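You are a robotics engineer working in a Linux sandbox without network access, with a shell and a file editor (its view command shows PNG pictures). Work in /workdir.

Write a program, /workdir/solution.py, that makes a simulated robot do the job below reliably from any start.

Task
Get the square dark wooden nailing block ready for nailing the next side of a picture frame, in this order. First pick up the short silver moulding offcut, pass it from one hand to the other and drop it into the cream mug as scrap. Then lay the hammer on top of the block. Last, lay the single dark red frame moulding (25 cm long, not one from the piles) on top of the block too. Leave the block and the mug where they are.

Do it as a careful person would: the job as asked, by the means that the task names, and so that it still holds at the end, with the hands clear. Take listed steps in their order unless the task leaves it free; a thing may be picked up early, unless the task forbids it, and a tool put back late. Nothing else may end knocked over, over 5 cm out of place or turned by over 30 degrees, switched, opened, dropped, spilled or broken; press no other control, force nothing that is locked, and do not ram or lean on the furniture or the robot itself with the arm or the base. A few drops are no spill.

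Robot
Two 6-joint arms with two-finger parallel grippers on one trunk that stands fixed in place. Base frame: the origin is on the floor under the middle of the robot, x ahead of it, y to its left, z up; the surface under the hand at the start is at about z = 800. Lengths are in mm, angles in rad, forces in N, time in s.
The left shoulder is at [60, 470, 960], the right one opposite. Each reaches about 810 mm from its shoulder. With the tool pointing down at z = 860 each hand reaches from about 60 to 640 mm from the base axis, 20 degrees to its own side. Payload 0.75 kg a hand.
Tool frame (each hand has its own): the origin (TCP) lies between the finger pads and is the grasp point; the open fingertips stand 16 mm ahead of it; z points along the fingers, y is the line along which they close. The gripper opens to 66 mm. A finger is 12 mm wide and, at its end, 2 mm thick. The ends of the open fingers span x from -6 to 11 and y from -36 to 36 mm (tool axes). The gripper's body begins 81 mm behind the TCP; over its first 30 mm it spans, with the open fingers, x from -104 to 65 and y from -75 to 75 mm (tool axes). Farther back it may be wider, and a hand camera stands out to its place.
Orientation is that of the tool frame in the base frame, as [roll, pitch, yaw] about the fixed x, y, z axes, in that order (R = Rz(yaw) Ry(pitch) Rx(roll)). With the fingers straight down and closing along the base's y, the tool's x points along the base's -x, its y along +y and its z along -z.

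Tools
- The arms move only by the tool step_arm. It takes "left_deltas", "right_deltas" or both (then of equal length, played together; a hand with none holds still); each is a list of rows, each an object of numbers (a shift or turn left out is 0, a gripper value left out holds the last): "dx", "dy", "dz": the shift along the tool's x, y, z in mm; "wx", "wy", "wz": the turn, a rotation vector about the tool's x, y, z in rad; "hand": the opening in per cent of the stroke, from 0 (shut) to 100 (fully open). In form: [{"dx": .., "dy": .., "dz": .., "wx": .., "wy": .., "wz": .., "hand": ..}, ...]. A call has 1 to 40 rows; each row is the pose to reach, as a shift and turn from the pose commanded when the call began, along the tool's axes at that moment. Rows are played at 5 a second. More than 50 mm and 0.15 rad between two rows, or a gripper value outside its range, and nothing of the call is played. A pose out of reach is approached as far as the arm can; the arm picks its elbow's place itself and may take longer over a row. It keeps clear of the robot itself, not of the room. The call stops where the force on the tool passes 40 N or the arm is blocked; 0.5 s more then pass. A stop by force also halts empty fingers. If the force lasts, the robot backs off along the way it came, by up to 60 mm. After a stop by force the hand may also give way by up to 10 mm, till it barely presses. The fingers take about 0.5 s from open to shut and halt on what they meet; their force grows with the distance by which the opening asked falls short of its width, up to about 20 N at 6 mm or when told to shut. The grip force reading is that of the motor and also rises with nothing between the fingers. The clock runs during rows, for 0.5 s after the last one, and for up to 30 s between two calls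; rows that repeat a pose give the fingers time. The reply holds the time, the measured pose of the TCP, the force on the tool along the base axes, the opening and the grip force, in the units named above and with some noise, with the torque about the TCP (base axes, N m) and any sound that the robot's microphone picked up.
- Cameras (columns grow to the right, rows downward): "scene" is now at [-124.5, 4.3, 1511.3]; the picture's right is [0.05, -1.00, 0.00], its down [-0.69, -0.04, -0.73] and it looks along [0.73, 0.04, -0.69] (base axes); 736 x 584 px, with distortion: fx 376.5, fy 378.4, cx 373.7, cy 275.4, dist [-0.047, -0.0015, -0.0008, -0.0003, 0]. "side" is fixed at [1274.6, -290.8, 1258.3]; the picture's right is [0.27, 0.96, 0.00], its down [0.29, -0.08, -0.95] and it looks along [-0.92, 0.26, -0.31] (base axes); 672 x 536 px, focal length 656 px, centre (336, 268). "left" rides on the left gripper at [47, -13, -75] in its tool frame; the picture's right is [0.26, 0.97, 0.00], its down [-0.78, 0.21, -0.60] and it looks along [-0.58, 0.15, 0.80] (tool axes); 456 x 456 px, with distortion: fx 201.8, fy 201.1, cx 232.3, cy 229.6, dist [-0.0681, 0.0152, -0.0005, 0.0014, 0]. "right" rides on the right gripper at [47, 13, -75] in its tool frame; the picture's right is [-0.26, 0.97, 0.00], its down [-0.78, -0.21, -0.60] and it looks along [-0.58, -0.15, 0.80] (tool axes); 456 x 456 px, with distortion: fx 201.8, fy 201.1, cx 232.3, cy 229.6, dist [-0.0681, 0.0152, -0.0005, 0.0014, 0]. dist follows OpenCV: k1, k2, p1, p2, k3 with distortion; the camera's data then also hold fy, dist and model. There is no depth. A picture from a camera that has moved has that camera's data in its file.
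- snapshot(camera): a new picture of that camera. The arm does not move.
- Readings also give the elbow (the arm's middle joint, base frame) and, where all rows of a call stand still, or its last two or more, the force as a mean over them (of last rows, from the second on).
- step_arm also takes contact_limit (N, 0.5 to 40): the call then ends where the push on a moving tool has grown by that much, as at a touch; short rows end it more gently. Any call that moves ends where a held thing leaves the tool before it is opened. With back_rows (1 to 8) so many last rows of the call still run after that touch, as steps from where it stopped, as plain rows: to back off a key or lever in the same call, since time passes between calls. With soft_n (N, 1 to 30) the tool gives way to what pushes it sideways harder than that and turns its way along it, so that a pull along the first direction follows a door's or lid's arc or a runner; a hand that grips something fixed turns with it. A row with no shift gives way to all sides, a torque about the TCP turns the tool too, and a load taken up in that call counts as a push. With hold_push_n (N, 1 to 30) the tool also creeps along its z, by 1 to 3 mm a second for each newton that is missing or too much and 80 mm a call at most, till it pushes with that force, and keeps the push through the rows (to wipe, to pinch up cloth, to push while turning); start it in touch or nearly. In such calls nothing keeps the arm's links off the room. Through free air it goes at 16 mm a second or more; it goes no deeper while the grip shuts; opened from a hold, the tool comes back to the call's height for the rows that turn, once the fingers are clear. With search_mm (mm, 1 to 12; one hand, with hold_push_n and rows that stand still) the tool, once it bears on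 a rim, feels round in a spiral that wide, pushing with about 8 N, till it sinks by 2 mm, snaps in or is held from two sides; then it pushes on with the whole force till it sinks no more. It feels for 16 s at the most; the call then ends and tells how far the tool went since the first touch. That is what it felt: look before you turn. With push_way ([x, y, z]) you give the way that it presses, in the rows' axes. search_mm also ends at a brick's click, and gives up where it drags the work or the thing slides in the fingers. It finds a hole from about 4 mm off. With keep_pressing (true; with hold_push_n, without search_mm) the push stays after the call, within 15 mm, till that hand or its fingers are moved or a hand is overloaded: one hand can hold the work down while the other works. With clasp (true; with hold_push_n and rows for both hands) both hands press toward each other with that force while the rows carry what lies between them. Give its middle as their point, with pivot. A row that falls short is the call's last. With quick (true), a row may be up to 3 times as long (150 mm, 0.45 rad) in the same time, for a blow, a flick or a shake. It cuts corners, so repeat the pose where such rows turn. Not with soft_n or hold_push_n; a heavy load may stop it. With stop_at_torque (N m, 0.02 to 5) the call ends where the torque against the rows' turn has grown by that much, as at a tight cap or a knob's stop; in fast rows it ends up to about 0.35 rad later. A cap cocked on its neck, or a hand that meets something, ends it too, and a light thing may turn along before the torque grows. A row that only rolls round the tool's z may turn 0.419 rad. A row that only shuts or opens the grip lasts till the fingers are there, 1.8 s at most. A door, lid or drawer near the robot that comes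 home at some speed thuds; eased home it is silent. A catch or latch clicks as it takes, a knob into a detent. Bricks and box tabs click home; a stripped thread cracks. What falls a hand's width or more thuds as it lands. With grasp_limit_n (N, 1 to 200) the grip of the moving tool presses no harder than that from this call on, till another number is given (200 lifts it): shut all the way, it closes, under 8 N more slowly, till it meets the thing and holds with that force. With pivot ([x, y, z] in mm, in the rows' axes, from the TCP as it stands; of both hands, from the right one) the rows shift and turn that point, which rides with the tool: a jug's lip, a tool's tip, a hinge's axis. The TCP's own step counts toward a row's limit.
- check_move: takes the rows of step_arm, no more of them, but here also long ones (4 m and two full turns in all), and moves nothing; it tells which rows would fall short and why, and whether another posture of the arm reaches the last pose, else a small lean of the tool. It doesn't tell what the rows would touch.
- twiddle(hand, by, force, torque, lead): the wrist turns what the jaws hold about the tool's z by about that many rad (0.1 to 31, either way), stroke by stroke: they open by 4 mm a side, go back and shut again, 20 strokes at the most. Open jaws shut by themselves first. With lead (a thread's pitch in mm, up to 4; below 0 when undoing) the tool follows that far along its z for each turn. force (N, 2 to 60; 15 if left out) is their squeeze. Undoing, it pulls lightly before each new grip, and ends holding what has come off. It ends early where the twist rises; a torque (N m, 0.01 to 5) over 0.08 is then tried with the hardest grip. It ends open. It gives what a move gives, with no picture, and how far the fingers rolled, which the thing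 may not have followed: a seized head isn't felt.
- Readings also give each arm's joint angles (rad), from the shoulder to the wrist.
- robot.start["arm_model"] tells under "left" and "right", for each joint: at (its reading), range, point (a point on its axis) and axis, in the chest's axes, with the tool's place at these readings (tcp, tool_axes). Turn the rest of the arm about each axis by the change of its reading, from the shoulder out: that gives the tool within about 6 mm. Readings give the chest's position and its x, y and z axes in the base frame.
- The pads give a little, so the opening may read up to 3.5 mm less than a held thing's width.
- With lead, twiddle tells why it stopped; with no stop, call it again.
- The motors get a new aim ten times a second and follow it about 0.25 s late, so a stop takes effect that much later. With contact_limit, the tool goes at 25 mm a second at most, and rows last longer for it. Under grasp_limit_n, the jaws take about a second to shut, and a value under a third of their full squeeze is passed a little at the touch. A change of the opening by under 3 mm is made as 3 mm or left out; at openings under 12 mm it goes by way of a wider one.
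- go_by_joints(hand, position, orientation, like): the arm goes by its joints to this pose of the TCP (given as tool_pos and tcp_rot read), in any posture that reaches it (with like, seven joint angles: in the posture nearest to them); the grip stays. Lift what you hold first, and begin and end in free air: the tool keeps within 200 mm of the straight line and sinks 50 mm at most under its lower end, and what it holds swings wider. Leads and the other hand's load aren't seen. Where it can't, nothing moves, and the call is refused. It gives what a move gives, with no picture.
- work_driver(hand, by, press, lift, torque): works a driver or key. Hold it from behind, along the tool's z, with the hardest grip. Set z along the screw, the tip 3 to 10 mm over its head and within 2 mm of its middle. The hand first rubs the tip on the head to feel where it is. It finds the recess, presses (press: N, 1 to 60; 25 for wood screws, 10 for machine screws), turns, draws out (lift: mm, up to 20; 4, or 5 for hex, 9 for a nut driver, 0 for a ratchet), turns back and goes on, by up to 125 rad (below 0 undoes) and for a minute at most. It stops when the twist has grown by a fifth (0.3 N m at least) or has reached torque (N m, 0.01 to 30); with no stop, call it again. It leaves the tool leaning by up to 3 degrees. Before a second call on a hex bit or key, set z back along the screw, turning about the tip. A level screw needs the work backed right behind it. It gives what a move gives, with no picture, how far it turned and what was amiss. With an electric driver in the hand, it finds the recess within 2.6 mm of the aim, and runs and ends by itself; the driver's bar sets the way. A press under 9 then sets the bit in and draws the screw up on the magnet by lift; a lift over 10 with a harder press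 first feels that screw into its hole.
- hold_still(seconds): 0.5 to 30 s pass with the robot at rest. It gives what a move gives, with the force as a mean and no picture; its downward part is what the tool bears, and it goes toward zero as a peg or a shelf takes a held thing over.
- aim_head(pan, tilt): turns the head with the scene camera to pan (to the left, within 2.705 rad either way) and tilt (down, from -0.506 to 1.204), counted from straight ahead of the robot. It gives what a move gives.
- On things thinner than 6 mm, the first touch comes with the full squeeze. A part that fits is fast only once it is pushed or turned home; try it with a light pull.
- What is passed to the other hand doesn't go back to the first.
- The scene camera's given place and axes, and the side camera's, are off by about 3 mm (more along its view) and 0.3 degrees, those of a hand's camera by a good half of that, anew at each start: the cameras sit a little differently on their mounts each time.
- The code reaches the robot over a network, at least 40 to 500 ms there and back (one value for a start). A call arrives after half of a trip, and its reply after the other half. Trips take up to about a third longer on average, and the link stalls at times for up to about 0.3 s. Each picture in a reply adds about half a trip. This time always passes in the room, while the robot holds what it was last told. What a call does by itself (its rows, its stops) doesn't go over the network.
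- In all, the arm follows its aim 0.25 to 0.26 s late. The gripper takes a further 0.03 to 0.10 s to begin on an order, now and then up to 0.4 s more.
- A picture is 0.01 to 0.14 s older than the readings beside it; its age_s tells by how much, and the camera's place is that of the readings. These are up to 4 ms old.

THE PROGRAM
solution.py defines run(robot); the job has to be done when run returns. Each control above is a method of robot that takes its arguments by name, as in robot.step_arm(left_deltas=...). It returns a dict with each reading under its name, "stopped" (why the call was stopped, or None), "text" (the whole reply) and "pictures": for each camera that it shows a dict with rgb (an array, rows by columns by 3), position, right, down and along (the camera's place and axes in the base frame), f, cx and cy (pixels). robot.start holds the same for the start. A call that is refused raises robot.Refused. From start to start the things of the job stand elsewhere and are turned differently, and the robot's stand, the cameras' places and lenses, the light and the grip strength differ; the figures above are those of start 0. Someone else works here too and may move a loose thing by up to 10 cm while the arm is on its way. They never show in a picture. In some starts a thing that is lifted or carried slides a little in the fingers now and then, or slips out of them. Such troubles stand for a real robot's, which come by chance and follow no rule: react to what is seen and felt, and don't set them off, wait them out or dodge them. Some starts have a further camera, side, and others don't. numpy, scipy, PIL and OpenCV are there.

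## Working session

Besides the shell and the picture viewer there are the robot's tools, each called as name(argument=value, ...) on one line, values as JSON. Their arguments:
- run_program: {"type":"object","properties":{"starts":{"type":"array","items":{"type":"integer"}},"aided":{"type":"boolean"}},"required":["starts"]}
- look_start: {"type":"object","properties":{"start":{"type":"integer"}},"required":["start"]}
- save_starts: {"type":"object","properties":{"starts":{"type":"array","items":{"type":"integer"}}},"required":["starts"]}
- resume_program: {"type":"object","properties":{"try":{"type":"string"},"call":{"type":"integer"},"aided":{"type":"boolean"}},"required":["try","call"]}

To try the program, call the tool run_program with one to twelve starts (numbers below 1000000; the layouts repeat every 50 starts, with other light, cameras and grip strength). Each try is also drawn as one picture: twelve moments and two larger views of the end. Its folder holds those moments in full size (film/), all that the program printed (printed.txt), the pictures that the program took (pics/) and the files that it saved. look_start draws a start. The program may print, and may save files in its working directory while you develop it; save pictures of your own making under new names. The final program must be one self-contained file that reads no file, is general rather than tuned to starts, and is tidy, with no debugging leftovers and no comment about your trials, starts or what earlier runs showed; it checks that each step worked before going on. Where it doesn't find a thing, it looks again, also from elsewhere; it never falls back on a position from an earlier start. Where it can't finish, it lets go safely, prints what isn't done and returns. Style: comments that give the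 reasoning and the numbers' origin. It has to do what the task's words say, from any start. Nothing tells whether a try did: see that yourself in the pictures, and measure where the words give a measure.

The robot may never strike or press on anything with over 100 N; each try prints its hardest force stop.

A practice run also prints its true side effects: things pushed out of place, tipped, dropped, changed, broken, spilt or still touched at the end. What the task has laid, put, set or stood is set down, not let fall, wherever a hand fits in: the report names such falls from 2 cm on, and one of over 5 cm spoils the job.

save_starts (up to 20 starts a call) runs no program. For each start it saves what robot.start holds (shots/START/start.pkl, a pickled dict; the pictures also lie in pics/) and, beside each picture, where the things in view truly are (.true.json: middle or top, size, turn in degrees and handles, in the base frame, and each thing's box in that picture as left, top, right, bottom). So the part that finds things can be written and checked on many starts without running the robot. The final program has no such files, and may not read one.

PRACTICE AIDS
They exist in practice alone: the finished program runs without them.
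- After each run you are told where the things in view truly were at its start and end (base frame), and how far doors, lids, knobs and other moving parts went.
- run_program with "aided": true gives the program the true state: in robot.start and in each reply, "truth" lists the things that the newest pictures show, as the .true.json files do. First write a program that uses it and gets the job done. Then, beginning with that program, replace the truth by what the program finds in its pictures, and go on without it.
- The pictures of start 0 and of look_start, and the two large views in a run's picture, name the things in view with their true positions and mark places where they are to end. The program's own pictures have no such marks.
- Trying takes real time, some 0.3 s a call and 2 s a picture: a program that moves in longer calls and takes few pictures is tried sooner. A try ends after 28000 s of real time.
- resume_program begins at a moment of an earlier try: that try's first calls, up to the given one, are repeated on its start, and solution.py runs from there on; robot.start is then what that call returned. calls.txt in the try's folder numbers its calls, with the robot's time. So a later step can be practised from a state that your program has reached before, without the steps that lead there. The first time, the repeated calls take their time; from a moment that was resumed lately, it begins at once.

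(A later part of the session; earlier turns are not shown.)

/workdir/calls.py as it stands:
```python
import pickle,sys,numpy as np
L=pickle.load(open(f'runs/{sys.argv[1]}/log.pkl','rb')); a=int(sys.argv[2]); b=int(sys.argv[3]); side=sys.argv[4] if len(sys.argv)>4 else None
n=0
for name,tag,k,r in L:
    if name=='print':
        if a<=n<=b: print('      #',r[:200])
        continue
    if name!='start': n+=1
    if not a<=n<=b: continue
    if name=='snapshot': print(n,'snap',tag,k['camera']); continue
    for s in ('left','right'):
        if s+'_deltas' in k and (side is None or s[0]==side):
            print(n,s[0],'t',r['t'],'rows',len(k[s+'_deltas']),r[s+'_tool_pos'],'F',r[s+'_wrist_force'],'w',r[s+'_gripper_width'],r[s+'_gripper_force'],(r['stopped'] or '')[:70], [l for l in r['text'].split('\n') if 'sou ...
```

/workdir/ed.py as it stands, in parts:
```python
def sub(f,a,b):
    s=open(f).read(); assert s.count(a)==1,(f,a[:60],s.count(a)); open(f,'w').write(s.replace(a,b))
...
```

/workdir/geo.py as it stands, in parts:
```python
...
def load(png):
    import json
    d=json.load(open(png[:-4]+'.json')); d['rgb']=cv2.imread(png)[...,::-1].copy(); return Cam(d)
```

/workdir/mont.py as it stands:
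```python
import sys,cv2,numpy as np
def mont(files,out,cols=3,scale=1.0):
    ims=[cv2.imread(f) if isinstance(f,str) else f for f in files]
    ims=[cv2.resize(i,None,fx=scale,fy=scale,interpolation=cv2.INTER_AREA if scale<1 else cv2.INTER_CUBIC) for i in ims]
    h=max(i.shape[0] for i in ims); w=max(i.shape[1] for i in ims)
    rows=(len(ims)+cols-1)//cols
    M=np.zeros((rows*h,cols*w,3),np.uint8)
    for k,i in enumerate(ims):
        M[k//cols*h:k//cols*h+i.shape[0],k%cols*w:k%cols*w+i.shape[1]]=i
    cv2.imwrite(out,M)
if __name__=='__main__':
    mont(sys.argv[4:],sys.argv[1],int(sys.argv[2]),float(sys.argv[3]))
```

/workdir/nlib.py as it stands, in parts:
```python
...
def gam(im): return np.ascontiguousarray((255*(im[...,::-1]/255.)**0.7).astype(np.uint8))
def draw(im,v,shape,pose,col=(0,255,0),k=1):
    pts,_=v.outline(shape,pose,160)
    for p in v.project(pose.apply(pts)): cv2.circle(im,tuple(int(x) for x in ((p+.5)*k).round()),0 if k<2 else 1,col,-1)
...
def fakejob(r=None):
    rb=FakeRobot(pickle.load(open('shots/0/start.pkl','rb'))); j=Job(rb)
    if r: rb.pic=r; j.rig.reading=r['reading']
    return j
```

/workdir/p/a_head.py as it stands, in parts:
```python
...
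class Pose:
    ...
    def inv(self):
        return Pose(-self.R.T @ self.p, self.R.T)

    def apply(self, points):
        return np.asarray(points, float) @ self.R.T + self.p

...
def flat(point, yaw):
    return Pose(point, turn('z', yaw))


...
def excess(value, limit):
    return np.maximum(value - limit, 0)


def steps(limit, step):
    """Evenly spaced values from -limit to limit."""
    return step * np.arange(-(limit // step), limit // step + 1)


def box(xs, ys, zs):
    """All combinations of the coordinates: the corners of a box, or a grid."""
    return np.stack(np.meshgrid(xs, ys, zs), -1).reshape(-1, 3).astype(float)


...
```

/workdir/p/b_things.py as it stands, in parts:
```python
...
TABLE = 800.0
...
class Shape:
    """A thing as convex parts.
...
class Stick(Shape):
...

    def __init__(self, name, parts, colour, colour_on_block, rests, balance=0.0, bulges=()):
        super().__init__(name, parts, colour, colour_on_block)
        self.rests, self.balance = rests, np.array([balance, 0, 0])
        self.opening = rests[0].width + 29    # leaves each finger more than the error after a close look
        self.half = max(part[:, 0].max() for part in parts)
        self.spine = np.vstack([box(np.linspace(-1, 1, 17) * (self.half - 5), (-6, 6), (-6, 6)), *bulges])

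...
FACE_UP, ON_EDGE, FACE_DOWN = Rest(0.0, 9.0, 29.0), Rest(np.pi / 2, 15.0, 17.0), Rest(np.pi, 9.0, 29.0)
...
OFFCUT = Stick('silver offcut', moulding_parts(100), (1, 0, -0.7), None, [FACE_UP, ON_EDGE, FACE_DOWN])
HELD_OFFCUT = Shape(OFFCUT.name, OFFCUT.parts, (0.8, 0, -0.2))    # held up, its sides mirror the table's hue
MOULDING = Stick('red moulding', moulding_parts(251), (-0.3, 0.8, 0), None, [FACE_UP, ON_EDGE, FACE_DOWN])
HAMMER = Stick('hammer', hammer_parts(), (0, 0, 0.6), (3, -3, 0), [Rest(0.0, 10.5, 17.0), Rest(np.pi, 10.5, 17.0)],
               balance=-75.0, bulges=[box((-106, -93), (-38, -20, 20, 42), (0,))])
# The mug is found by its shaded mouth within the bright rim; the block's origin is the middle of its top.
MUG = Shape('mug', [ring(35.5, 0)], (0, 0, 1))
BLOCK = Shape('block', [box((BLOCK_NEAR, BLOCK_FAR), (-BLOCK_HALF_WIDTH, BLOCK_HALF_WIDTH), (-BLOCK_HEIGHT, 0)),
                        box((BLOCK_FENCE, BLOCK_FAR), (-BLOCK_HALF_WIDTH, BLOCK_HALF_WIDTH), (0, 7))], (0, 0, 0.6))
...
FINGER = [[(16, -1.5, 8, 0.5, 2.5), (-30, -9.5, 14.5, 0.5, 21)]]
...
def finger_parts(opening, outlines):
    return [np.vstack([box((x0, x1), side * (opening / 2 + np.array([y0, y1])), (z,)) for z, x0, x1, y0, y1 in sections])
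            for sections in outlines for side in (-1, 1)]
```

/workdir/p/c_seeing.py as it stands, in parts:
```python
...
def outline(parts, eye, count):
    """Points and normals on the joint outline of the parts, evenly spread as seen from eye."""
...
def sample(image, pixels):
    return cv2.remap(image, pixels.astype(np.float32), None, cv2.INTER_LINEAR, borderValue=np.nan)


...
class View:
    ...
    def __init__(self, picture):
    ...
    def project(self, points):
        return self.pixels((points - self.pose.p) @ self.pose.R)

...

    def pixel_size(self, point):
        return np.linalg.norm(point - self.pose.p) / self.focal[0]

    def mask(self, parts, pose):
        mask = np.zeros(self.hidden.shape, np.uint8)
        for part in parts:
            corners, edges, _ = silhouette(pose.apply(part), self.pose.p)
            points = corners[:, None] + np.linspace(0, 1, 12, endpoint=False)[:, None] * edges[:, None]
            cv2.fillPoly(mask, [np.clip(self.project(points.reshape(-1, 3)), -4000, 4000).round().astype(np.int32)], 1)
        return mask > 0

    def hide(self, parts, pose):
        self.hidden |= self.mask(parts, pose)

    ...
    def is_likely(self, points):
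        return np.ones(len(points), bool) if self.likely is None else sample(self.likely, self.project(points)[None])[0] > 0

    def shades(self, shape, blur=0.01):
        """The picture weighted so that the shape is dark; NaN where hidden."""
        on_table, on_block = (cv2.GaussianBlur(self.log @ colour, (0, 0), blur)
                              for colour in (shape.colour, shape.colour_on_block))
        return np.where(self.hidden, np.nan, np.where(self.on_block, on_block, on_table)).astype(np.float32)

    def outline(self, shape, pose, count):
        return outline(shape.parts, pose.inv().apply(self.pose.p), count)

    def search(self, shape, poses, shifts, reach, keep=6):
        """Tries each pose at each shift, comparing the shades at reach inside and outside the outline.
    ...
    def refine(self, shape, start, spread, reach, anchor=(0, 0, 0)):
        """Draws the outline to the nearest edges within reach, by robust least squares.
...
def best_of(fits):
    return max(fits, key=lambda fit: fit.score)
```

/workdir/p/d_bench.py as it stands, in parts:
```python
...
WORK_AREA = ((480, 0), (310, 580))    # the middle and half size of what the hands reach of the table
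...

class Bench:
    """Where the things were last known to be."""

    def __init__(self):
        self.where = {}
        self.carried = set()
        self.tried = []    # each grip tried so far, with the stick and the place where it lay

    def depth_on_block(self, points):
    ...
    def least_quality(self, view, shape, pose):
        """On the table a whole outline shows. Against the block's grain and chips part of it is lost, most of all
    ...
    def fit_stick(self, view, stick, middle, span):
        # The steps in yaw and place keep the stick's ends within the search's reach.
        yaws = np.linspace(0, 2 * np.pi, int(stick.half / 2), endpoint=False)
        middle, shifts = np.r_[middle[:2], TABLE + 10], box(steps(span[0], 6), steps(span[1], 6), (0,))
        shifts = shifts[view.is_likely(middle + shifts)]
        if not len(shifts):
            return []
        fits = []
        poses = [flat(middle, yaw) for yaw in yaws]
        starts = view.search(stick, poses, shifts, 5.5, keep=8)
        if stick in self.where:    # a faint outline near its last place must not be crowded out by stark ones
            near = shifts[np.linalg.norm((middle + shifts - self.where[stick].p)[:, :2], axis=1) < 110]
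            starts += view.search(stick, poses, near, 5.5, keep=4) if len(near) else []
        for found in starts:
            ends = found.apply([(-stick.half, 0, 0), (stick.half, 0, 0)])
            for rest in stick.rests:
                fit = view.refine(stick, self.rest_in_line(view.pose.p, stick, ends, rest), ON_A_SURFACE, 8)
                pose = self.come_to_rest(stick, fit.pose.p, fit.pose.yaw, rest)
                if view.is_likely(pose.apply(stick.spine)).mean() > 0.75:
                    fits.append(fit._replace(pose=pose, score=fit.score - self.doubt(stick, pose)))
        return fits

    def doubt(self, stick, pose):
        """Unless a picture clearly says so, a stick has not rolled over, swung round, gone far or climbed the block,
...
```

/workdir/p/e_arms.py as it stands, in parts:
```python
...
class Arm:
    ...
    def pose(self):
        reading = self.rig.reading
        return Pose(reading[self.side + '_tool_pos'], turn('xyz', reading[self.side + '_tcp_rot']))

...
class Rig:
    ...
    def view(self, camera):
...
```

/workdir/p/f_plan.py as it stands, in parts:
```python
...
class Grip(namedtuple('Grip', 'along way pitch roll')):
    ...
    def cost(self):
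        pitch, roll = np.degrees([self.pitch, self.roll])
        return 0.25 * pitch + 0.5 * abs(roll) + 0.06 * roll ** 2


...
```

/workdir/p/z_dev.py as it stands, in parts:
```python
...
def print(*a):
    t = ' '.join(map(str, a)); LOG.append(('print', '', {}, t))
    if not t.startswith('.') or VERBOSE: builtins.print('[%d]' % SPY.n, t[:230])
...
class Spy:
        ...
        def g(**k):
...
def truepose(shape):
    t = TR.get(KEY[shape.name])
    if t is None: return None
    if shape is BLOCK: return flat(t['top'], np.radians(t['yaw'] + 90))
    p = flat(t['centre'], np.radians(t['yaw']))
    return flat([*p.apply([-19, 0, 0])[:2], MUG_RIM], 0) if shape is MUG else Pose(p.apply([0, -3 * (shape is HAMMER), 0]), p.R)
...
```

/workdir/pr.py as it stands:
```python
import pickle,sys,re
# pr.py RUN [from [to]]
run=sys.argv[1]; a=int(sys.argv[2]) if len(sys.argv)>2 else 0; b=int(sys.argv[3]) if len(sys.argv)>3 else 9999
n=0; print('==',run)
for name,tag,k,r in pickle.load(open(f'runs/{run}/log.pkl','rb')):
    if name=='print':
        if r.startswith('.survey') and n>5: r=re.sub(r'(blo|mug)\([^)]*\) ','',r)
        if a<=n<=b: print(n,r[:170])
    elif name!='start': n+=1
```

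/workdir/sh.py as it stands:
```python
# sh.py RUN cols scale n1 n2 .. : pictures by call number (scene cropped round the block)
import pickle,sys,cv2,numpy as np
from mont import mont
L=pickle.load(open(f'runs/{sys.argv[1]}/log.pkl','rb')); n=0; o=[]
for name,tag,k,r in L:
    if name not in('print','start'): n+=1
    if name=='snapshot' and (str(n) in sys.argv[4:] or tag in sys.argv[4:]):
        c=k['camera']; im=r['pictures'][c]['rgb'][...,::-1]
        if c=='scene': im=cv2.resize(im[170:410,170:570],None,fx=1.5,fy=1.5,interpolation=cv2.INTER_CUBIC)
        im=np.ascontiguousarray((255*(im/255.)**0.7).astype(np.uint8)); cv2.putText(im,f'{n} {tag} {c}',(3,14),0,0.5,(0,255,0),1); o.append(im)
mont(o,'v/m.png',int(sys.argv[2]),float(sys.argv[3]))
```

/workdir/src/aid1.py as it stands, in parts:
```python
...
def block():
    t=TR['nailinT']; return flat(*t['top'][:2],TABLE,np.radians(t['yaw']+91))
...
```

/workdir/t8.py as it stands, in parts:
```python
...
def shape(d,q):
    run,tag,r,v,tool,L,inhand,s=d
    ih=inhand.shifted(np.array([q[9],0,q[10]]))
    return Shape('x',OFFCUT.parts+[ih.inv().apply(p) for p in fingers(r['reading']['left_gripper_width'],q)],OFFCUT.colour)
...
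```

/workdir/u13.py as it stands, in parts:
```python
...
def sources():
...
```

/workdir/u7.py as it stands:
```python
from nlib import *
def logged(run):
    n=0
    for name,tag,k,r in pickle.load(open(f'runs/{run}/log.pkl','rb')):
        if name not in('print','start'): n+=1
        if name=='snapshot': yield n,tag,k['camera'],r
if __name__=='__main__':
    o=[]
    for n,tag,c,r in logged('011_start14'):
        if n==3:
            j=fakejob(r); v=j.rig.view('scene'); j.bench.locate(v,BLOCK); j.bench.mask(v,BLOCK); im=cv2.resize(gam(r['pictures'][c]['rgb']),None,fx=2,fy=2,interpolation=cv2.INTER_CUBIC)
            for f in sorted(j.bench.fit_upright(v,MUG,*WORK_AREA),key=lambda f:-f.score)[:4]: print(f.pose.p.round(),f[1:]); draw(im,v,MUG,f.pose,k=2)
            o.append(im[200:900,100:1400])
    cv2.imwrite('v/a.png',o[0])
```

```bash
cd /workdir && cat ed.py && python - <<'E'
from ed import *
sub('p/c_seeing.py','''    def pixel_size(self, point):''','''    def colours_on_table(self, points):
        """The colours at those of the points that are neither hidden nor seen against the block."""
        x, y = np.clip(self.project(points).round().astype(int), 0, np.subtract(self.hidden.shape[::-1], 1)).T
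        return self.log[y, x][~(self.hidden[y, x] | self.on_block[y, x])]

    def pixel_size(self, point):''')
sub('p/b_things.py','''    def __init__(self, name, parts, colour, colour_on_block, rests, balance=0.0, bulges=()):
        super().__init__(name, parts, colour, colour_on_block)
        self.rests, self.balance = rests, np.array([balance, 0, 0])''','''    def __init__(self, name, parts, colour, colour_on_block, rests, purple=0.0, balance=0.0, bulges=()):
        super().__init__(name, parts, colour, colour_on_block)
        self.rests, self.balance = rests, np.array([balance, 0, 0])
        self.purple = purple    # its log red and blue less twice its log green, counted from the table's''')
sub('p/b_things.py',"(-0.3, 0.8, 0), None, [FACE_UP, ON_EDGE, FACE_DOWN])","(-0.3, 0.8, 0), None, [FACE_UP, ON_EDGE, FACE_DOWN], 0.35)")
sub('p/b_things.py',"               balance=-75.0,","               -0.1, balance=-75.0,")
sub('p/d_bench.py','''class Bench:''','''def strangeness(view, stick, pose):
    """How far the hues inside and around an outline are from the stick's and the bare table's.

    Light and shadow make up to 0.45 of it; drawer fronts, piles and the table's edge make more.
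    """
    points, normals = view.outline(stick, pose, 100)
    inside, around = (view.colours_on_table(pose.apply(points + step * normals)) for step in (-5, 12))
    table = view.colours_on_table(box(WORK_AREA[0][0] + steps(250, 25), steps(400, 25), (TABLE,)))
    if min(len(inside), len(around), len(table)) < 10:
        return 0.0
    inside, around = inside - np.median(table, axis=0), around - np.median(table, axis=0)
    return (np.abs(inside @ (1, -2, 1) - stick.purple).mean() + np.ptp(around, axis=1).mean()
            + 0.4 * np.mean(around.mean(axis=1) < -0.6))


class Bench:''')
sub('p/d_bench.py','''                if view.is_likely(pose.apply(stick.spine)).mean() > 0.75:
                    fits.append(fit._replace(pose=pose, score=fit.score - self.doubt(stick, pose)))''','''                strange = strangeness(view, stick, pose)
                if strange < 0.6 if view.likely is None else view.is_likely(pose.apply(stick.spine)).mean() > 0.75:
                    fits.append(fit._replace(pose=pose, score=fit.score - self.doubt(stick, pose) - 1.5 * excess(strange, 0.3)))''')
E
cat > u17.py <<'E'
# first surveys: winner and margin for each stick
from u13 import *
k=int(sys.argv[1])
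for i,(name,r) in enumerate(sources()):
    if i%2!=k or name[0]=='s' and len(sys.argv)<3: continue
    j=fakejob(r); v=j.rig.view('scene'); TR=T(r); o=[]
    for s in (BLOCK,MUG):
        j.bench.where[s]=truepose(s,TR) or flat([2000,0,850],0); j.bench.mask(v,s)
    for s in (MOULDING,HAMMER,OFFCUT):
        t=truepose(s,TR); fits=[f for f in j.bench.fit_stick(v,s,*WORK_AREA) if f.seen>.4 and f.quality>j.bench.least_quality(v,s,f.pose)]
        d=lambda f:1e9 if t is None else np.linalg.norm((f.pose.p-t.p)[:2])
        tr=[f.score for f in fits if d(f)<30]; fa=[f for f in fits if d(f)>=30]
        if not tr and name[0]!='s' or fa and max(tr+[0])-best_of(fa).score<.25: o.append((s.name[:3],np.round(max(tr+[0]),2).item(),fa and (np.round(best_of(fa).score,2).item(),best_of(fa).pose.p.round().tolist(),int(min(d(best_of(fa)),999)))))
        if t is not None: j.bench.where[s]=t; j.bench.mask(v,s)
    if o: print(name,*o,flush=True)
E
(OMP_NUM_THREADS=1 python u17.py 0 all & OMP_NUM_THREADS=1 python u17.py 1 all; wait) 2>&1 | tail -40
```

```text
def sub(f,a,b):
    s=open(f).read(); assert s.count(a)==1,(f,a[:60],s.count(a)); open(f,'w').write(s.replace(a,b))
def between(f,a,b,new):
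    s=open(f).read(); i=s.index(a); j=s.index(b,i); open(f,'w').write(s[:i]+new+s[j:])
011_start16 ('red', 1.23, (1.04, [520.0, 388.0, 809.0], 33))
011_start7 ('red', 1.23, (0.99, [504.0, 332.0, 809.0], 44))
014_start14 ('red', 1.23, (0.98, [446.0, 343.0, 809.0], 31))
014_start13 ('red', 1.24, (1.04, [531.0, 350.0, 809.0], 34))
014_start20 ('red', 1.25, (1.09, [592.0, 221.0, 815.0], 32))
015_start23 ('ham', 1.14, (0.89, [504.0, -309.0, 810.0], 54))
015_start24 ('red', 1.26, (1.03, [437.0, 260.0, 809.0], 38))
015_start25 ('red', 1.24, (1.08, [519.0, 275.0, 809.0], 39))
015_start28 ('ham', 1.2, (1.02, [550.0, -362.0, 810.0], 55))
s1 ('red', 1.23, (0.98, [519.0, 385.0, 815.0], 32))
s3 ('red', 1.1, (0.88, [206.0, -18.0, 815.0], 319))
s5 ('red', 1.24, (1.05, [487.0, 364.0, 809.0], 31))
s7 ('red', 1.19, (0.98, [499.0, 331.0, 809.0], 46))
s10 ('red', 1.23, (1.06, [451.0, 243.0, 809.0], 30))
s13 ('red', 1.24, (1.05, [530.0, 347.0, 809.0], 31))
s15 ('red', 1.26, (1.03, [406.0, 344.0, 809.0], 30))
s25 ('red', 0, (0.78, [195.0, 43.0, 815.0], 427))
s28 ('red', 1.07, (0.99, [420.0, 307.0, 809.0], 33))
s30 ('red', 1.15, (1.0, [363.0, 202.0, 815.0], 46))
s29 ('red', 1.16, (1.11, [466.0, 394.0, 809.0], 30))
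s35 ('red', 1.03, (0.99, [525.0, 342.0, 809.0], 47))
s38 ('red', 1.09, (1.06, [551.0, 233.0, 809.0], 30))
s54 ('red', 1.1, (1.0, [511.0, 247.0, 809.0], 33))
s53 ('red', 1.21, (1.02, [432.0, 248.0, 815.0], 36))
s55 ('red', 1.24, (1.08, [488.0, 366.0, 809.0], 34))
s58 ('ham', 0, (0.58, [197.0, -132.0, 810.0], 507))
s57 ('red', 1.05, (0.81, [506.0, 347.0, 809.0], 30))
s60 ('red', 1.24, (1.0, [456.0, 317.0, 809.0], 43))
s62 ('red', 1.2, (1.06, [589.0, 352.0, 809.0], 33))
s61 ('ham', 0, (0.51, [201.0, 512.0, 810.0], 875))
s64 ('red', 1.24, (1.07, [452.0, 348.0, 809.0], 36))
s65 ('red', 1.26, (1.1, [383.0, 402.0, 809.0], 31))
s70 ('red', 0, (0.66, [537.0, -271.0, 809.0], 496))
s72 ('red', 0, (0.54, [516.0, -282.0, 809.0], 480))
s74 ('red', 1.25, (1.05, [437.0, 260.0, 809.0], 37))
s78 ('red', 1.06, (0.91, [417.0, 291.0, 815.0], 30))
s80 ('red', 1.12, (1.0, [368.0, 121.0, 809.0], 33))
s79 ('red', 1.1, (0.95, [483.0, 332.0, 809.0], 34))
s85 ('red', 1.14, (0.98, [529.0, 327.0, 815.0], 31))
s88 ('red', 1.05, (1.07, [585.0, 284.0, 809.0], 30))
```

```bash
cd /workdir && python pr.py 015_start21 0 150 | cut -c1-130; python sh.py 015_start21 6 0.55 look_at_offer
```

```text
== 015_start21
3 .survey blo(1 0 0 y1 r0|tNone) mug(0 1 -0 y0 r-0|t0) red(-1 -0 0 y1 r0|t0) sil(2 5 0 y-2 r0|t0) ham(2 -3 0 y-2 r0|t0) q0.86/1.0 
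5 .look sil(9 -5 0 y4 r0|t0) q1.00/1.0
7 .look sil(2 -3 0 y5 r0|t0) q0.99/1.0
10 .look sil(-1 -0 0 y6 r0|t0) q0.99/1.0
12 .look sil(-2 1 0 y6 r0|t0) q1.00/1.0
14 .sink True left 21 xy [-4.  0.] Fz -7.5
18 .lifted left w1 p0 r0 sil(-1 -1 1 y3 r-1|t1) w 29.1
24 .offer [ 19.  15. -43.] q0.61/0.9 q0.54/1.0
31 .offer [ 12.   7. -15.] q0.73/0.8 q0.62/1.0
36 .offer [ 7.  7. -3.] q0.68/0.9 q0.59/1.0
50 .offer None q0.60/0.9 q0.37/1.0
52 .offer [ 20.  17. -43.] q0.58/0.8 q0.64/0.8
57 .offer [ 15.  12. -13.] q0.61/0.9 q0.58/0.9
72 .offer None q0.58/0.9 q0.43/1.0
78 .offer [ 10.  19. -51.] q0.61/0.8 q0.51/0.7
84 .offer None q0.66/0.9 q0.49/1.0
89 Setback: the hands did not meet.
91 .sink True left 105 xy [ 0. -3.] Fz 5.5
97 .survey red(-1 -0 0 y1 r0|t0) sil(-3 3 0 y1 r0|t0) ham(2 -3 0 y-2 r0|t0) q0.86/1.0 q1.00/1.0 q0.99/1.0 q0.93/1.0 q0.98/0.9 mug 
99 .look sil(9 -5 0 y4 r0|t0) q0.99/1.0
101 .look sil(2 -5 0 y5 r0|t0) q0.98/1.0
103 .look sil(0 -3 0 y5 r0|t0) q0.98/1.0
105 .look sil(-1 -2 0 y5 r0|t0) q0.99/1.0
108 .sink True left 21 xy [0. 2.] Fz 1.9
112 .lifted left w1 p0 r0 sil(-0 -3 1 y3 r-0|t0) w 29.0
118 .offer None q0.61/0.9 q0.49/1.0
120 .offer [ 15.  16. -19.] q0.60/0.8 q0.53/0.9
125 .offer [ 11.   8. -12.] q0.60/0.9 q0.59/1.0
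141 .offer None q0.63/0.9 q0.41/1.0
143 .offer [ 21.  17. -45.] q0.61/0.8 q0.56/0.9
148 .offer None q0.63/0.9 q0.49/1.0
```

View /workdir/v/m.png

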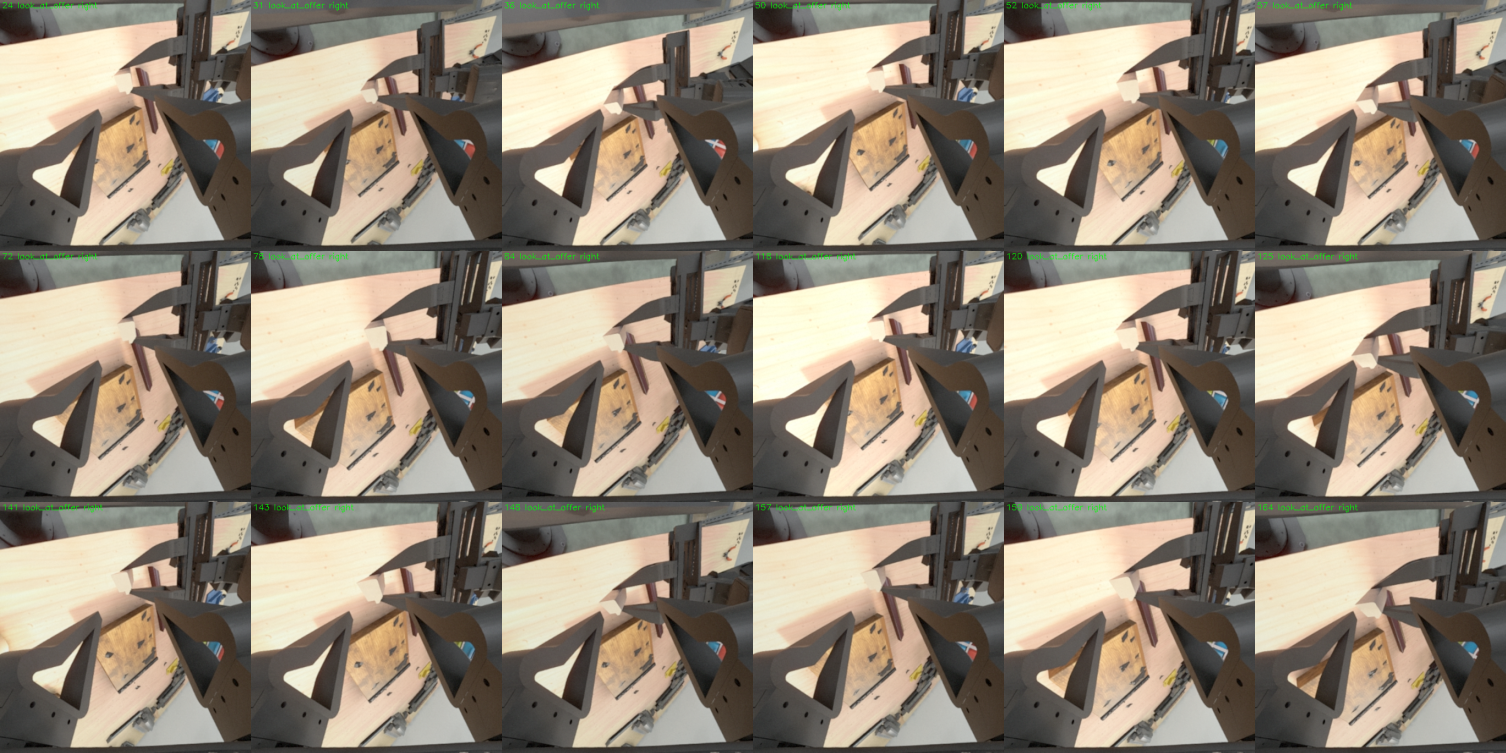

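```bash
cd /workdir; cat > u18.py <<'E'
# hand-over pictures with the expected model (from the readings) drawn in
from u7 import *
def offers(pat):
    for d in sorted(glob.glob('runs/'+pat)):
        seq=[]
        for n,tag,c,r in logged(d[5:]):
            if tag=='look_at_offer': seq.append((n,r))
            elif seq: yield d[5:],seq; seq=[]
if __name__=='__main__':
    o=[]
    for name,seq in offers(sys.argv[1]):
        n,r=seq[int(sys.argv[2])]; j=fakejob(r); g,t=j.rig.arms; v=j.rig.view('right')
        im=cv2.resize(gam(r['pictures']['right']['rgb']),None,fx=3,fy=3,interpolation=cv2.INTER_CUBIC)
        draw(im,v,Shape('f',finger_parts(g.width,FINGER),(1,0,0)),g.pose,k=3)
        x,y=(3*v.project(g.pose.p)).astype(int); c=im[max(y-240,0):max(y-240,0)+400,x-170:x+330].copy(); cv2.putText(c,f'{name} {n}',(3,14),0,0.5,(255,0,0),1); o.append(c)
    mont(o[:9],'v/m.png',3,1)
E
python u18.py '015_start2[1-46-8]' 1
```

```text
(no output)
```

View /workdir/v/m.png

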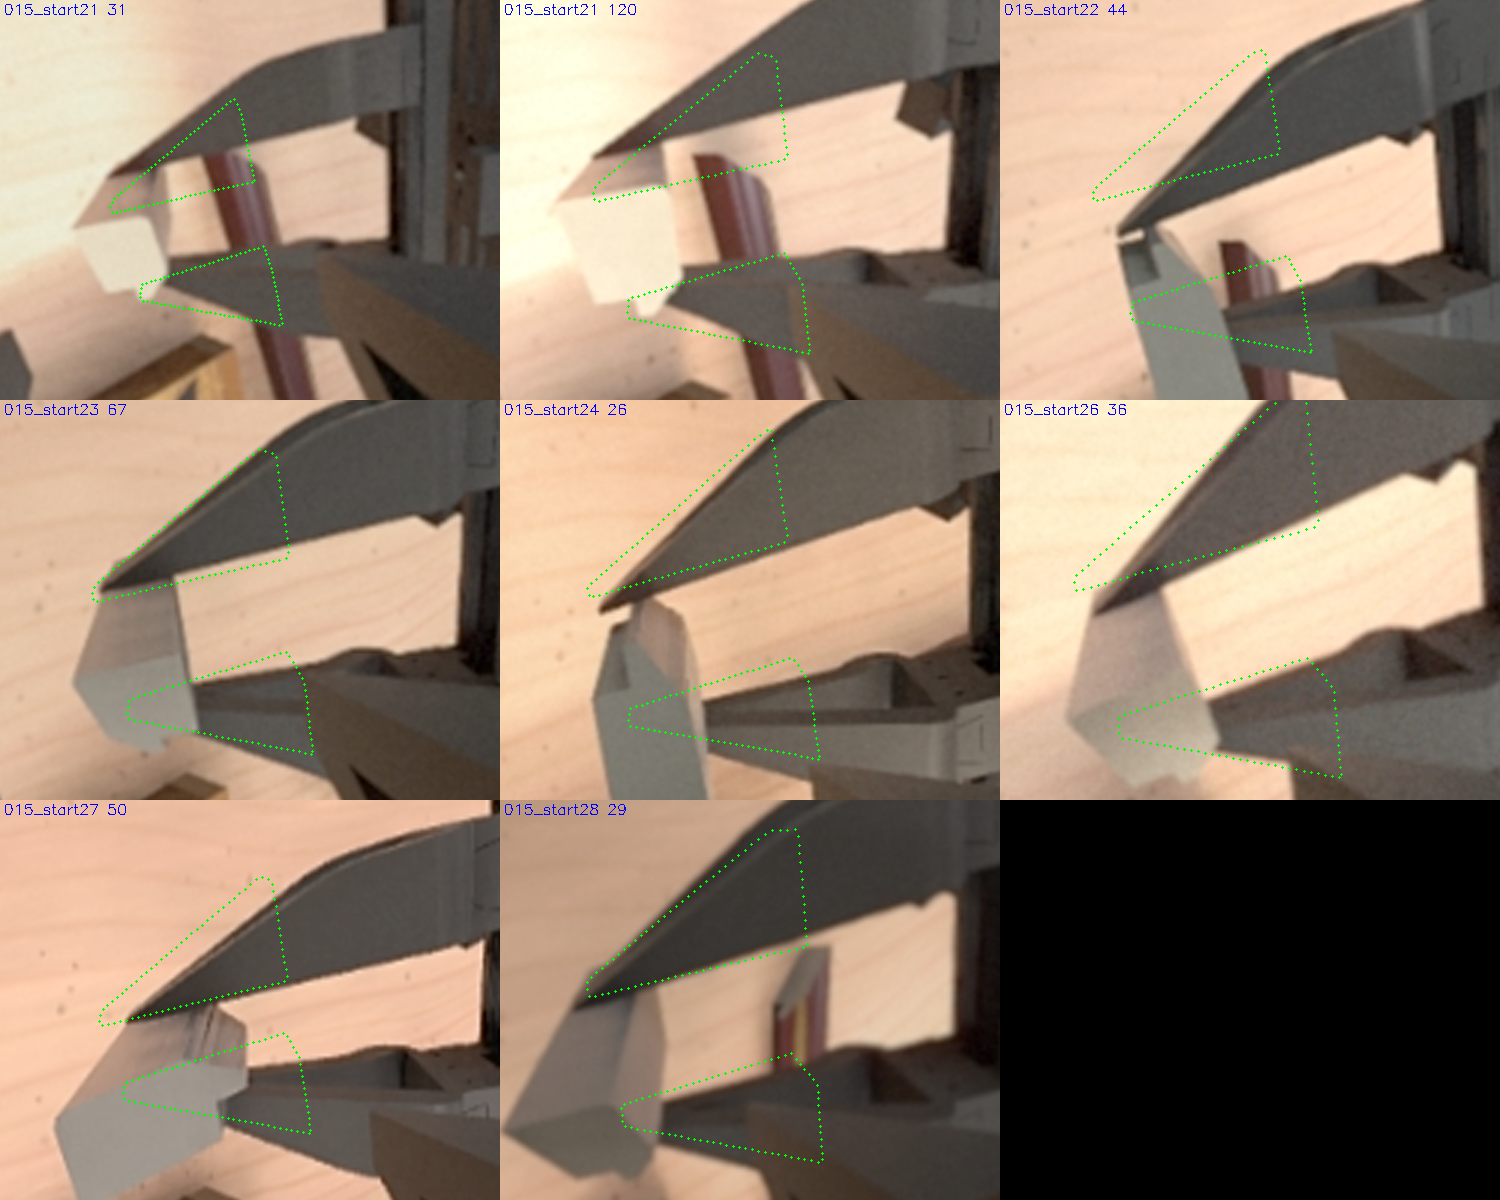

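```bash
cd /workdir && cat > u19.py <<'E'
from u18 import *
def model(w,th):
    x0,x1,ya,z1,xa0,xa1,yb,xb0,xb1,yc,zb,bx0,bx1,yi,yj=th
    F=[[(16,x0,x1,0.5,ya),(z1,xa0,xa1,yi,yb)],[(z1,xa0,xa1,yi,yb),(zb,xb0,xb1,yj,yc)]]
    return Shape('hand',finger_parts(w,F)+[box((bx0,bx1),(-80,80),(zb,zb-50))],(.3,.3,.3))
th=np.array([-1.5,8,2.5,-34,-10,15,23,-15,19,26,-78,-30,30,.5,.5])
if __name__=='__main__':
    o=[]
    for name,seq in offers('015_start2[348]'):
      for n,r in (seq[0],seq[2]):
        j=fakejob(r); g,t=j.rig.arms; v=j.rig.view('right'); S=model(g.width,th)
        f=best_of(v.refine(S,p,(15,15,15,.1,.1,.1),4) for p in v.search(S,[g.pose],box(*[steps(24,3)]*3),2.5))
        im=cv2.resize(gam(r['pictures']['right']['rgb']),None,fx=2,fy=2,interpolation=cv2.INTER_CUBIC)
        pts,_=v.outline(S,f.pose,500)
        for p in v.project(f.pose.apply(pts)): cv2.circle(im,tuple(int(x) for x in ((p+.5)*2).round()),1,(0,255,0),-1)
        c=im[20:520,330:912].copy(); cv2.putText(c,f'{name} {n} q{f.quality:.2f} {(t.pose.R.T@(f.pose.p-g.pose.p)).round()}',(3,14),0,0.5,(255,0,0),1); o.append(c)
    mont(o[:9],'v/m.png',3,.9)
E
python u19.py
```

```text
(no output)
```

View /workdir/v/m.png

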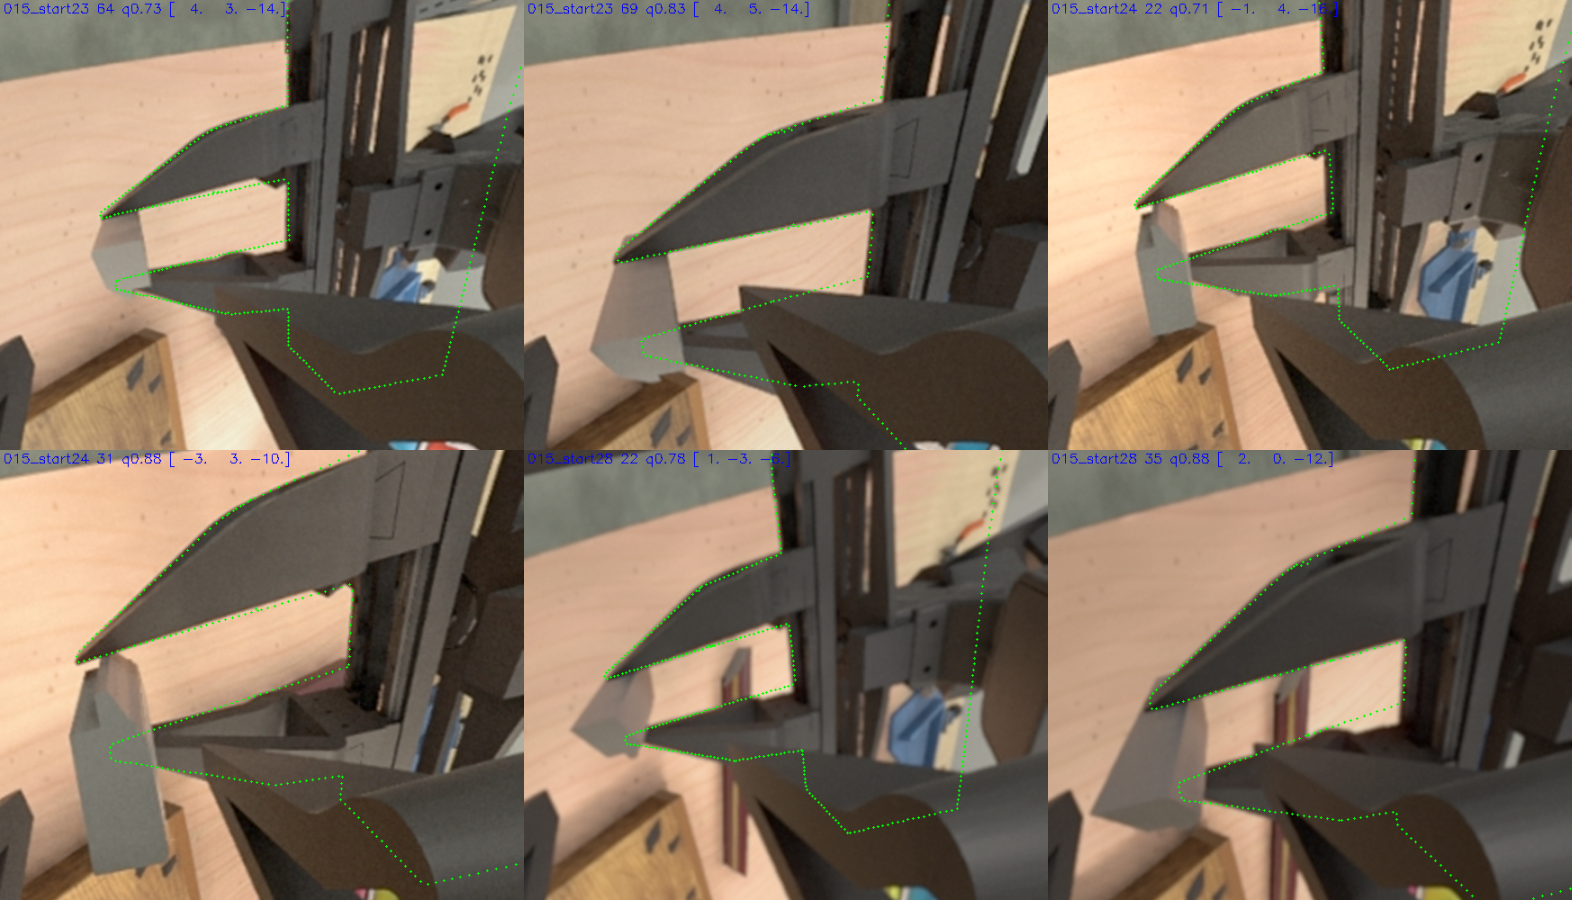

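```bash
cd /workdir && cat > u20.py <<'E'
from u19 import *
import re
from scipy.optimize import minimize
D=[]
def old(name,ns):
    L=pickle.load(open(f'runs/{name}/log.pkl','rb')); n=0; o={}
    for nm,tag,k,r in L:
        if nm=='print':
            if r.startswith('.offer') and n in ns: o[n]=np.array([float(x) for x in re.findall(r'-?\d+\.',r.split(']')[0])]) if 'None' not in r else np.zeros(3)
        elif nm!='start': n+=1
    return np.cumsum([o.get(n,np.zeros(3)) for n in ns],axis=0)
def prep(r):
    j=fakejob(r); g,t=j.rig.arms; v=j.rig.view('right'); v.hide([box((-60,60),(-200,200),(-105,-200))],g.pose); v.hide([box((-40,40),(-13,13),(-3,17))],g.pose)
    return v,g.pose,g.width,t.pose
if __name__=='__main__':
  for name,seq in offers('01[0145]_*'):
    if name in('011_start14','015_start21'): continue
    for (n,r),o in zip(seq,old(name,[n for n,_ in seq])):
        v,gp,w,tp=prep(r); S=model(w,th)
        f=best_of(v.refine(S,p,(15,15,15,.1,.1,.1),4) for p in v.search(S,[gp],box(*[steps(24,4)]*3),3))
        D.append(dict(name=name,v=v,img=v.shades(S),gp=gp,w=w,tp=tp,pose=f.pose,old=o,q=f.quality))
  print(len(D),np.sort([d['q'] for d in D])[:8].round(2))
  th=th.copy(); th[10]=-81
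  def contrast(d,S):
    v,pose=d['v'],d['pose']; pts,nr=v.outline(S,pose,300); px=v.pixel_size(pose.p)
    c=sample(d['img'],v.project(pose.apply(pts+.9*px*nr))[None])[0]-sample(d['img'],v.project(pose.apply(pts-.9*px*nr))[None])[0]
    return np.nanmean(c)
  for it in range(5):
    for d in D: d['pose']=d['v'].refine(model(d['w'],th),d['pose'],(15,15,15,.1,.1,.1),3).pose
    off=np.array([d['tp'].R.T@(d['pose'].p-d['gp'].p) for d in D]); dd=off-[d['old'] for d in D]
    print(th.round(1),'off',off.mean(0).round(1),off.std(0).round(1),'vs old',np.median(dd,0).round(1),dd.std(0).round(1),flush=True)
    sub=D[it%2::2]; cost=lambda t:np.mean([contrast(d,model(d['w'],t)) for d in sub]); b=cost(th)
    for i in (2,3,4,5,6,7,8,9,11,12,13,14):
        for s in (1,-1):
            while 1:
                t=th.copy(); t[i]+=s*(.5 if i in(2,6,9,13,14) else 1.5); c=cost(t)
                if c>b+2e-4: b,th=c,t
                else: break
E
OMP_NUM_THREADS=1 timeout 560 python u20.py
```

```text
75 [0.6  0.62 0.69 0.7  0.73 0.73 0.75 0.75]
[ -1.5   8.    2.5 -34.  -10.   15.   23.  -15.   19.   26.  -81.  -30.
  30.    0.5   0.5] off [ 1.4  3.4 -7.7] [ 7.8  6.9 11.5] vs old [  3.2   5.2 -12.5] [ 4.8  5.2 13.6]
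[ -1.5   8.    2.  -34.  -10.   15.   23.  -16.5  -2.   26.  -81.  -30.
  30.    0.5   0.5] off [ 1.6  3.3 -8.2] [ 7.9  6.8 11.4] vs old [  3.3   5.1 -12.6] [ 4.9  5.1 14.2]
[ -1.5   8.    2.  -34.  -10.   15.   23.  -16.5  -5.   26.  -81.  -30.
  30.    0.5   0.5] off [ 1.6  3.3 -8.2] [ 8.   6.6 11.4] vs old [  3.    5.3 -12.7] [ 5.   5.1 14.4]
[ -1.5   8.    1.5 -34.  -10.   15.   23.  -16.5  -5.   26.  -81.  -30.
  30.    0.5   0.5] off [ 1.7  3.  -8.6] [ 8.   6.6 11.3] vs old [  3.1   4.7 -12.9] [ 5.   5.1 14.6]
[ -1.5   8.    1.5 -34.  -10.   13.5  23.  -16.5  -5.   26.  -81.  -30.
  30.    0.5   0.5] off [ 1.7  2.9 -8.4] [ 8.   6.6 11.2] vs old [  3.    4.7 -12.7] [ 5.1  5.  14.6]
```

```bash
cd /workdir && cat > u21.py <<'E'
from u20 import *
def cases(pat='01[4-9]_*'):
    for name,seq in offers(pat):
        L=pickle.load(open(f'runs/{name}/log.pkl','rb')); n=0; load=None
        for nm,tag,k,r in L:
            if nm=='print':
                if n>seq[-1][0] and r.startswith(('.offer','.survey')): break
                if n>seq[-1][0] and r.startswith('.load'): load=np.array([float(x) for x in re.findall(r'-?\d+\.',r.split(']')[0])]); break
            elif nm!='start': n+=1
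        o=old(name,[n for n,_ in seq])
        yield name,seq,o,load
if __name__=='__main__':
  for name,seq,o,load in cases():
    line=''
    for n,r in seq:
        v,gp,w,tp=prep(r); S=model(w,np.array([-1.5,8,2,-34,-10,15,23,-16.5,10,26,-81,-30,30,.5,.5]))
        f=best_of(v.refine(S,p,(15,15,15,.1,.1,.1),4) for p in v.search(S,[gp],box(*[steps(24,4)]*3),3))
        line+=' %s q%.2f'%((tp.R.T@(f.pose.p-gp.p)).round().astype(int),f.quality)
    print(name[4:],'old',o[-1].astype(int),'load',load,'new',line)
E
python u21.py
```

```text
start13 old [ -5  10 -10] load [ 2. -2. 77.] new  [ -5  10 -21] q0.79 [ -5  12 -17] q0.83 [-7  8 -9] q0.71
start14 old [25 -9  3] load [-2.  1. 76.] new  [ 18   1 -32] q0.51 [19  3 32] q0.71 [21 -5  0] q0.79
start18 old [ 12 -12   1] load [ 3. -0. 76.] new  [ 12  -3 -19] q0.64 [ 8  2 17] q0.61 [10  1  3] q0.80
start19 old [ 9  2 -4] load [-11.  -1.  76.] new  [ 3 16 22] q0.64 [  2   1 -13] q0.74 [ 1  7 10] q0.77
start20 old [-2 -3  7] load [12.  1. 77.] new  [ 2 -5  1] q0.92 [ 3 -5  5] q0.80 [5 2 0] q0.84
start9 old [-18   1   8] load [17. -0. 68.] new  [ -2  11 -21] q0.96 [ -6  11 -12] q0.96 [ -6  10 -11] q0.93
start21 old [  83   77 -168] load None new  [9 8 1] q0.68 [ 6  7 26] q0.70 [ 5  4 22] q0.78 [  9   3 -15] q0.70 [  5  -6 -22] q0.72 [ 5  6 19] q0.75 [  9   2 -15] q0.71 [ 10   4 -28] q0.71 [  8  -1 -16] q0.72
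start21 old [ 59  52 -69] load [-10.  -3.  91.] new  [ 8 13 26] q0.64 [ 8  9 12] q0.71 [ 7  5 15] q0.79 [  8   1 -12] q0.67 [ 6 10 18] q0.69 [ 5  6 19] q0.76 [ 11   3 -21] q0.77 [ 10   2 -16] q0.78 [ 7  5 13] q0.80
start22 old [-6  7 -3] load [ 4.  1. 79.] new  [ -5   1 -10] q0.77 [-7  2 -7] q0.86 [-5  2 -5] q0.86
start23 old [ 4 -1 -1] load [ 0. -1. 72.] new  [  4   2 -15] q1.00 [  4   1 -12] q0.98 [  4   4 -15] q0.99
start24 old [-6 -2  1] load [14. -1. 70.] new  [  0   1 -13] q0.98 [ -1   1 -13] q1.00 [-3  0 -7] q0.96
start26 old [-10  -3  18] load [10. -2. 71.] new  [-4 -2 -5] q0.98 [-3  0  2] q1.00 [-6  0 11] q0.95
start27 old [-1 -1 -6] load [ 2.  1. 76.] new  [  2   6 -21] q0.90 [  3   7 -22] q0.82 [  0   4 -13] q0.81
start28 old [-14 -22  26] load [10. -1. 71.] new  [  2  -4 -13] q0.97 [  2  -2 -14] q0.98 [  2  -1 -16] q0.99
```

```bash
cd /workdir && for s in 015_start28 014_start9 015_start24 015_start26 014_start14; do python pr.py $s 0 60 | grep -E "==|lifted|offer|load" | cut -c1-100; done; python - <<'E'
from u18 import *
for name,seq in offers('015_start28'):
    for n,r in seq:
        j=fakejob(r); g,t=j.rig.arms; tr=T(r)['silver']; print(n,g.pose.inv().apply(tr['centre']).round(),tr['yaw'],tr['tilt'],t.pose.inv().apply(tr['centre']).round())
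E
python pr.py 015_start22 0 30 | cut -c1-120; python calls.py 015_start22 10 15 l
```

```text
== 015_start28
17 .lifted left w1 p0 r0 sil(0 -0 0 y-1 r-0|t0) w 28.8
22 .offer [ -3. -13.  13.] q0.83/1.0 q0.87/1.0
29 .offer [ 2.  2. -9.] q0.90/0.9 q0.83/1.0
35 .offer [-13. -11.  22.] q0.90/0.8 q0.81/1.0
45 .load [10. -1. 71.] q0.81/0.6
== 014_start9
21 .lifted left w1 p0 r0 sil(-3 3 -1 y-9 r-0|t1) w 28.8
26 .offer [-19.   5.  14.] q0.87/0.9 q0.91/1.0
29 .offer [-1. -4.  4.] q0.85/0.9 q0.86/1.0
34 .offer [  2.   0. -10.] q0.86/0.9 q0.89/1.0
43 .load [17. -0. 68.] q0.95/0.5
== 015_start24
17 .lifted left w-1 p0 r0 sil(4 1 -1 y-4 r0|t1) w 29.1
22 .offer [-8.  0. -1.] q0.74/0.9 q0.89/1.0
26 .offer [-1. -2.  3.] q0.81/0.9 q0.93/1.0
31 .offer [ 3. -0. -1.] q0.82/0.9 q0.89/1.0
43 .load [14. -1. 70.] q1.00/0.4
== 015_start26
27 .lifted left w1 p0 r0 sil(-3 3 -1 y-1 r-0|t1) w 28.7
32 .offer [-16.  -4.  25.] q0.63/0.9 q0.58/1.0
36 .offer [  9.   3. -13.] q0.68/0.9 q0.66/1.0
41 .offer [-3. -2.  6.] q0.77/0.8 q0.68/1.0
48 .load [10. -2. 71.] q0.89/0.6
== 014_start14
17 .lifted left w-1 p0 r0 sil(8 3 3 y4 r-2|t1) w 29.2
22 .offer [ 17. -16.  14.] q0.70/1.0 q0.96/1.0
28 .offer [  7.   6. -10.] q0.81/0.9 q0.87/1.0
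34 .offer [ 1.  1. -1.] q0.84/0.9 q0.84/1.0
40 .load [-2.  1. 76.] q1.00/0.3
22 [-10.  -1.  11.] -89.0 43 [  2.  -6. 103.]
29 [-10.  -1.  11.] -89.0 43 [ 6.  5. 61.]
35 [-9. -1. 10.] -89.0 42 [ 4.  5. 39.]
== 015_start22
3 .survey blo(-6 4 0 y1 r-0|tNone) mug(-1 6 -0 y-0 r0|t0) red(-5 3 0 y0 r0|t0) sil(-1 -2 0 y-1 r0|t0) ham(-7 -4 0 y-0 r0
5 .look sil(-12 10 0 y1 r0|t0) q0.64/1.0
7 .look sil(-6 4 0 y-1 r0|t0) q0.62/1.0
9 .look sil(-1 2 0 y-2 r0|t0) q0.71/1.0
11 .look sil(1 1 0 y-2 r0|t0) q0.77/1.0
14 !! pick ['stops so far: 1, the hardest at 50 N', 'stopped in row 2 (left hand): the force on the tool passed its limi
14 .sink setback []
14 .pick setback []
14 Setback: stopped in row 2 (left hand): the force on the tool passed its limit at 50 N (the readings are from after th
18 .survey red(-5 3 0 y0 r0|t0) sil(-1 -2 0 y-1 r0|t0) ham(-7 -4 0 y-0 r0|t0) q0.95/1.0 q1.00/1.0 q0.99/0.9 q0.96/1.0 q0
20 .look sil(-13 14 0 y2 r0|t0) q0.80/1.0
22 .look sil(-5 8 0 y-1 r0|t0) q0.81/1.0
24 .look sil(-3 5 0 y-0 r0|t0) q0.84/1.0
26 .look sil(-1 4 0 y-0 r0|t0) q0.89/1.0
28 .sink True left 20 xy [-1. -0.] Fz -5.6
10 l t 28.9 rows 3 [246.1, 338.3, 825.3] F [4.1, 1.0, 8.2] w 58.0 0.0  []
11 snap look_at_stick left
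      # .look sil(1 1 0 y-2 r0|t0) q0.77/1.0
12 l t 30.7 rows 2 [244.5, 337.0, 823.9] F [2.6, -0.1, 9.7] w 58.0 0.0  []
13 l t 31.9 rows 2 [244.9, 336.9, 816.9] F [2.9, -0.6, 8.2] w 58.0 0.1  []
14 l t 33.1 rows 2 [245.7, 336.7, 816.2] F [-3.0, 1.7, 9.7] w 56.3 0.0 stopped in row 2 (left hand): the force on the tool passed its limit a []
      # !! pick ['stops so far: 1, the hardest at 50 N', 'stopped in row 2 (left hand): the force on the tool passed its limit at 50 N (the readings are from after the ']
      # .sink setback []
      # .pick setback []
      # Setback: stopped in row 2 (left hand): the force on the tool passed its limit at 50 N (the readings are from after the stop); the commanded pose is now the measured one.
15 l t 36.3 rows 12 [243.3, 337.4, 958.2] F [1.0, 0.1, -11.0] w 54.5 0.1  []
```

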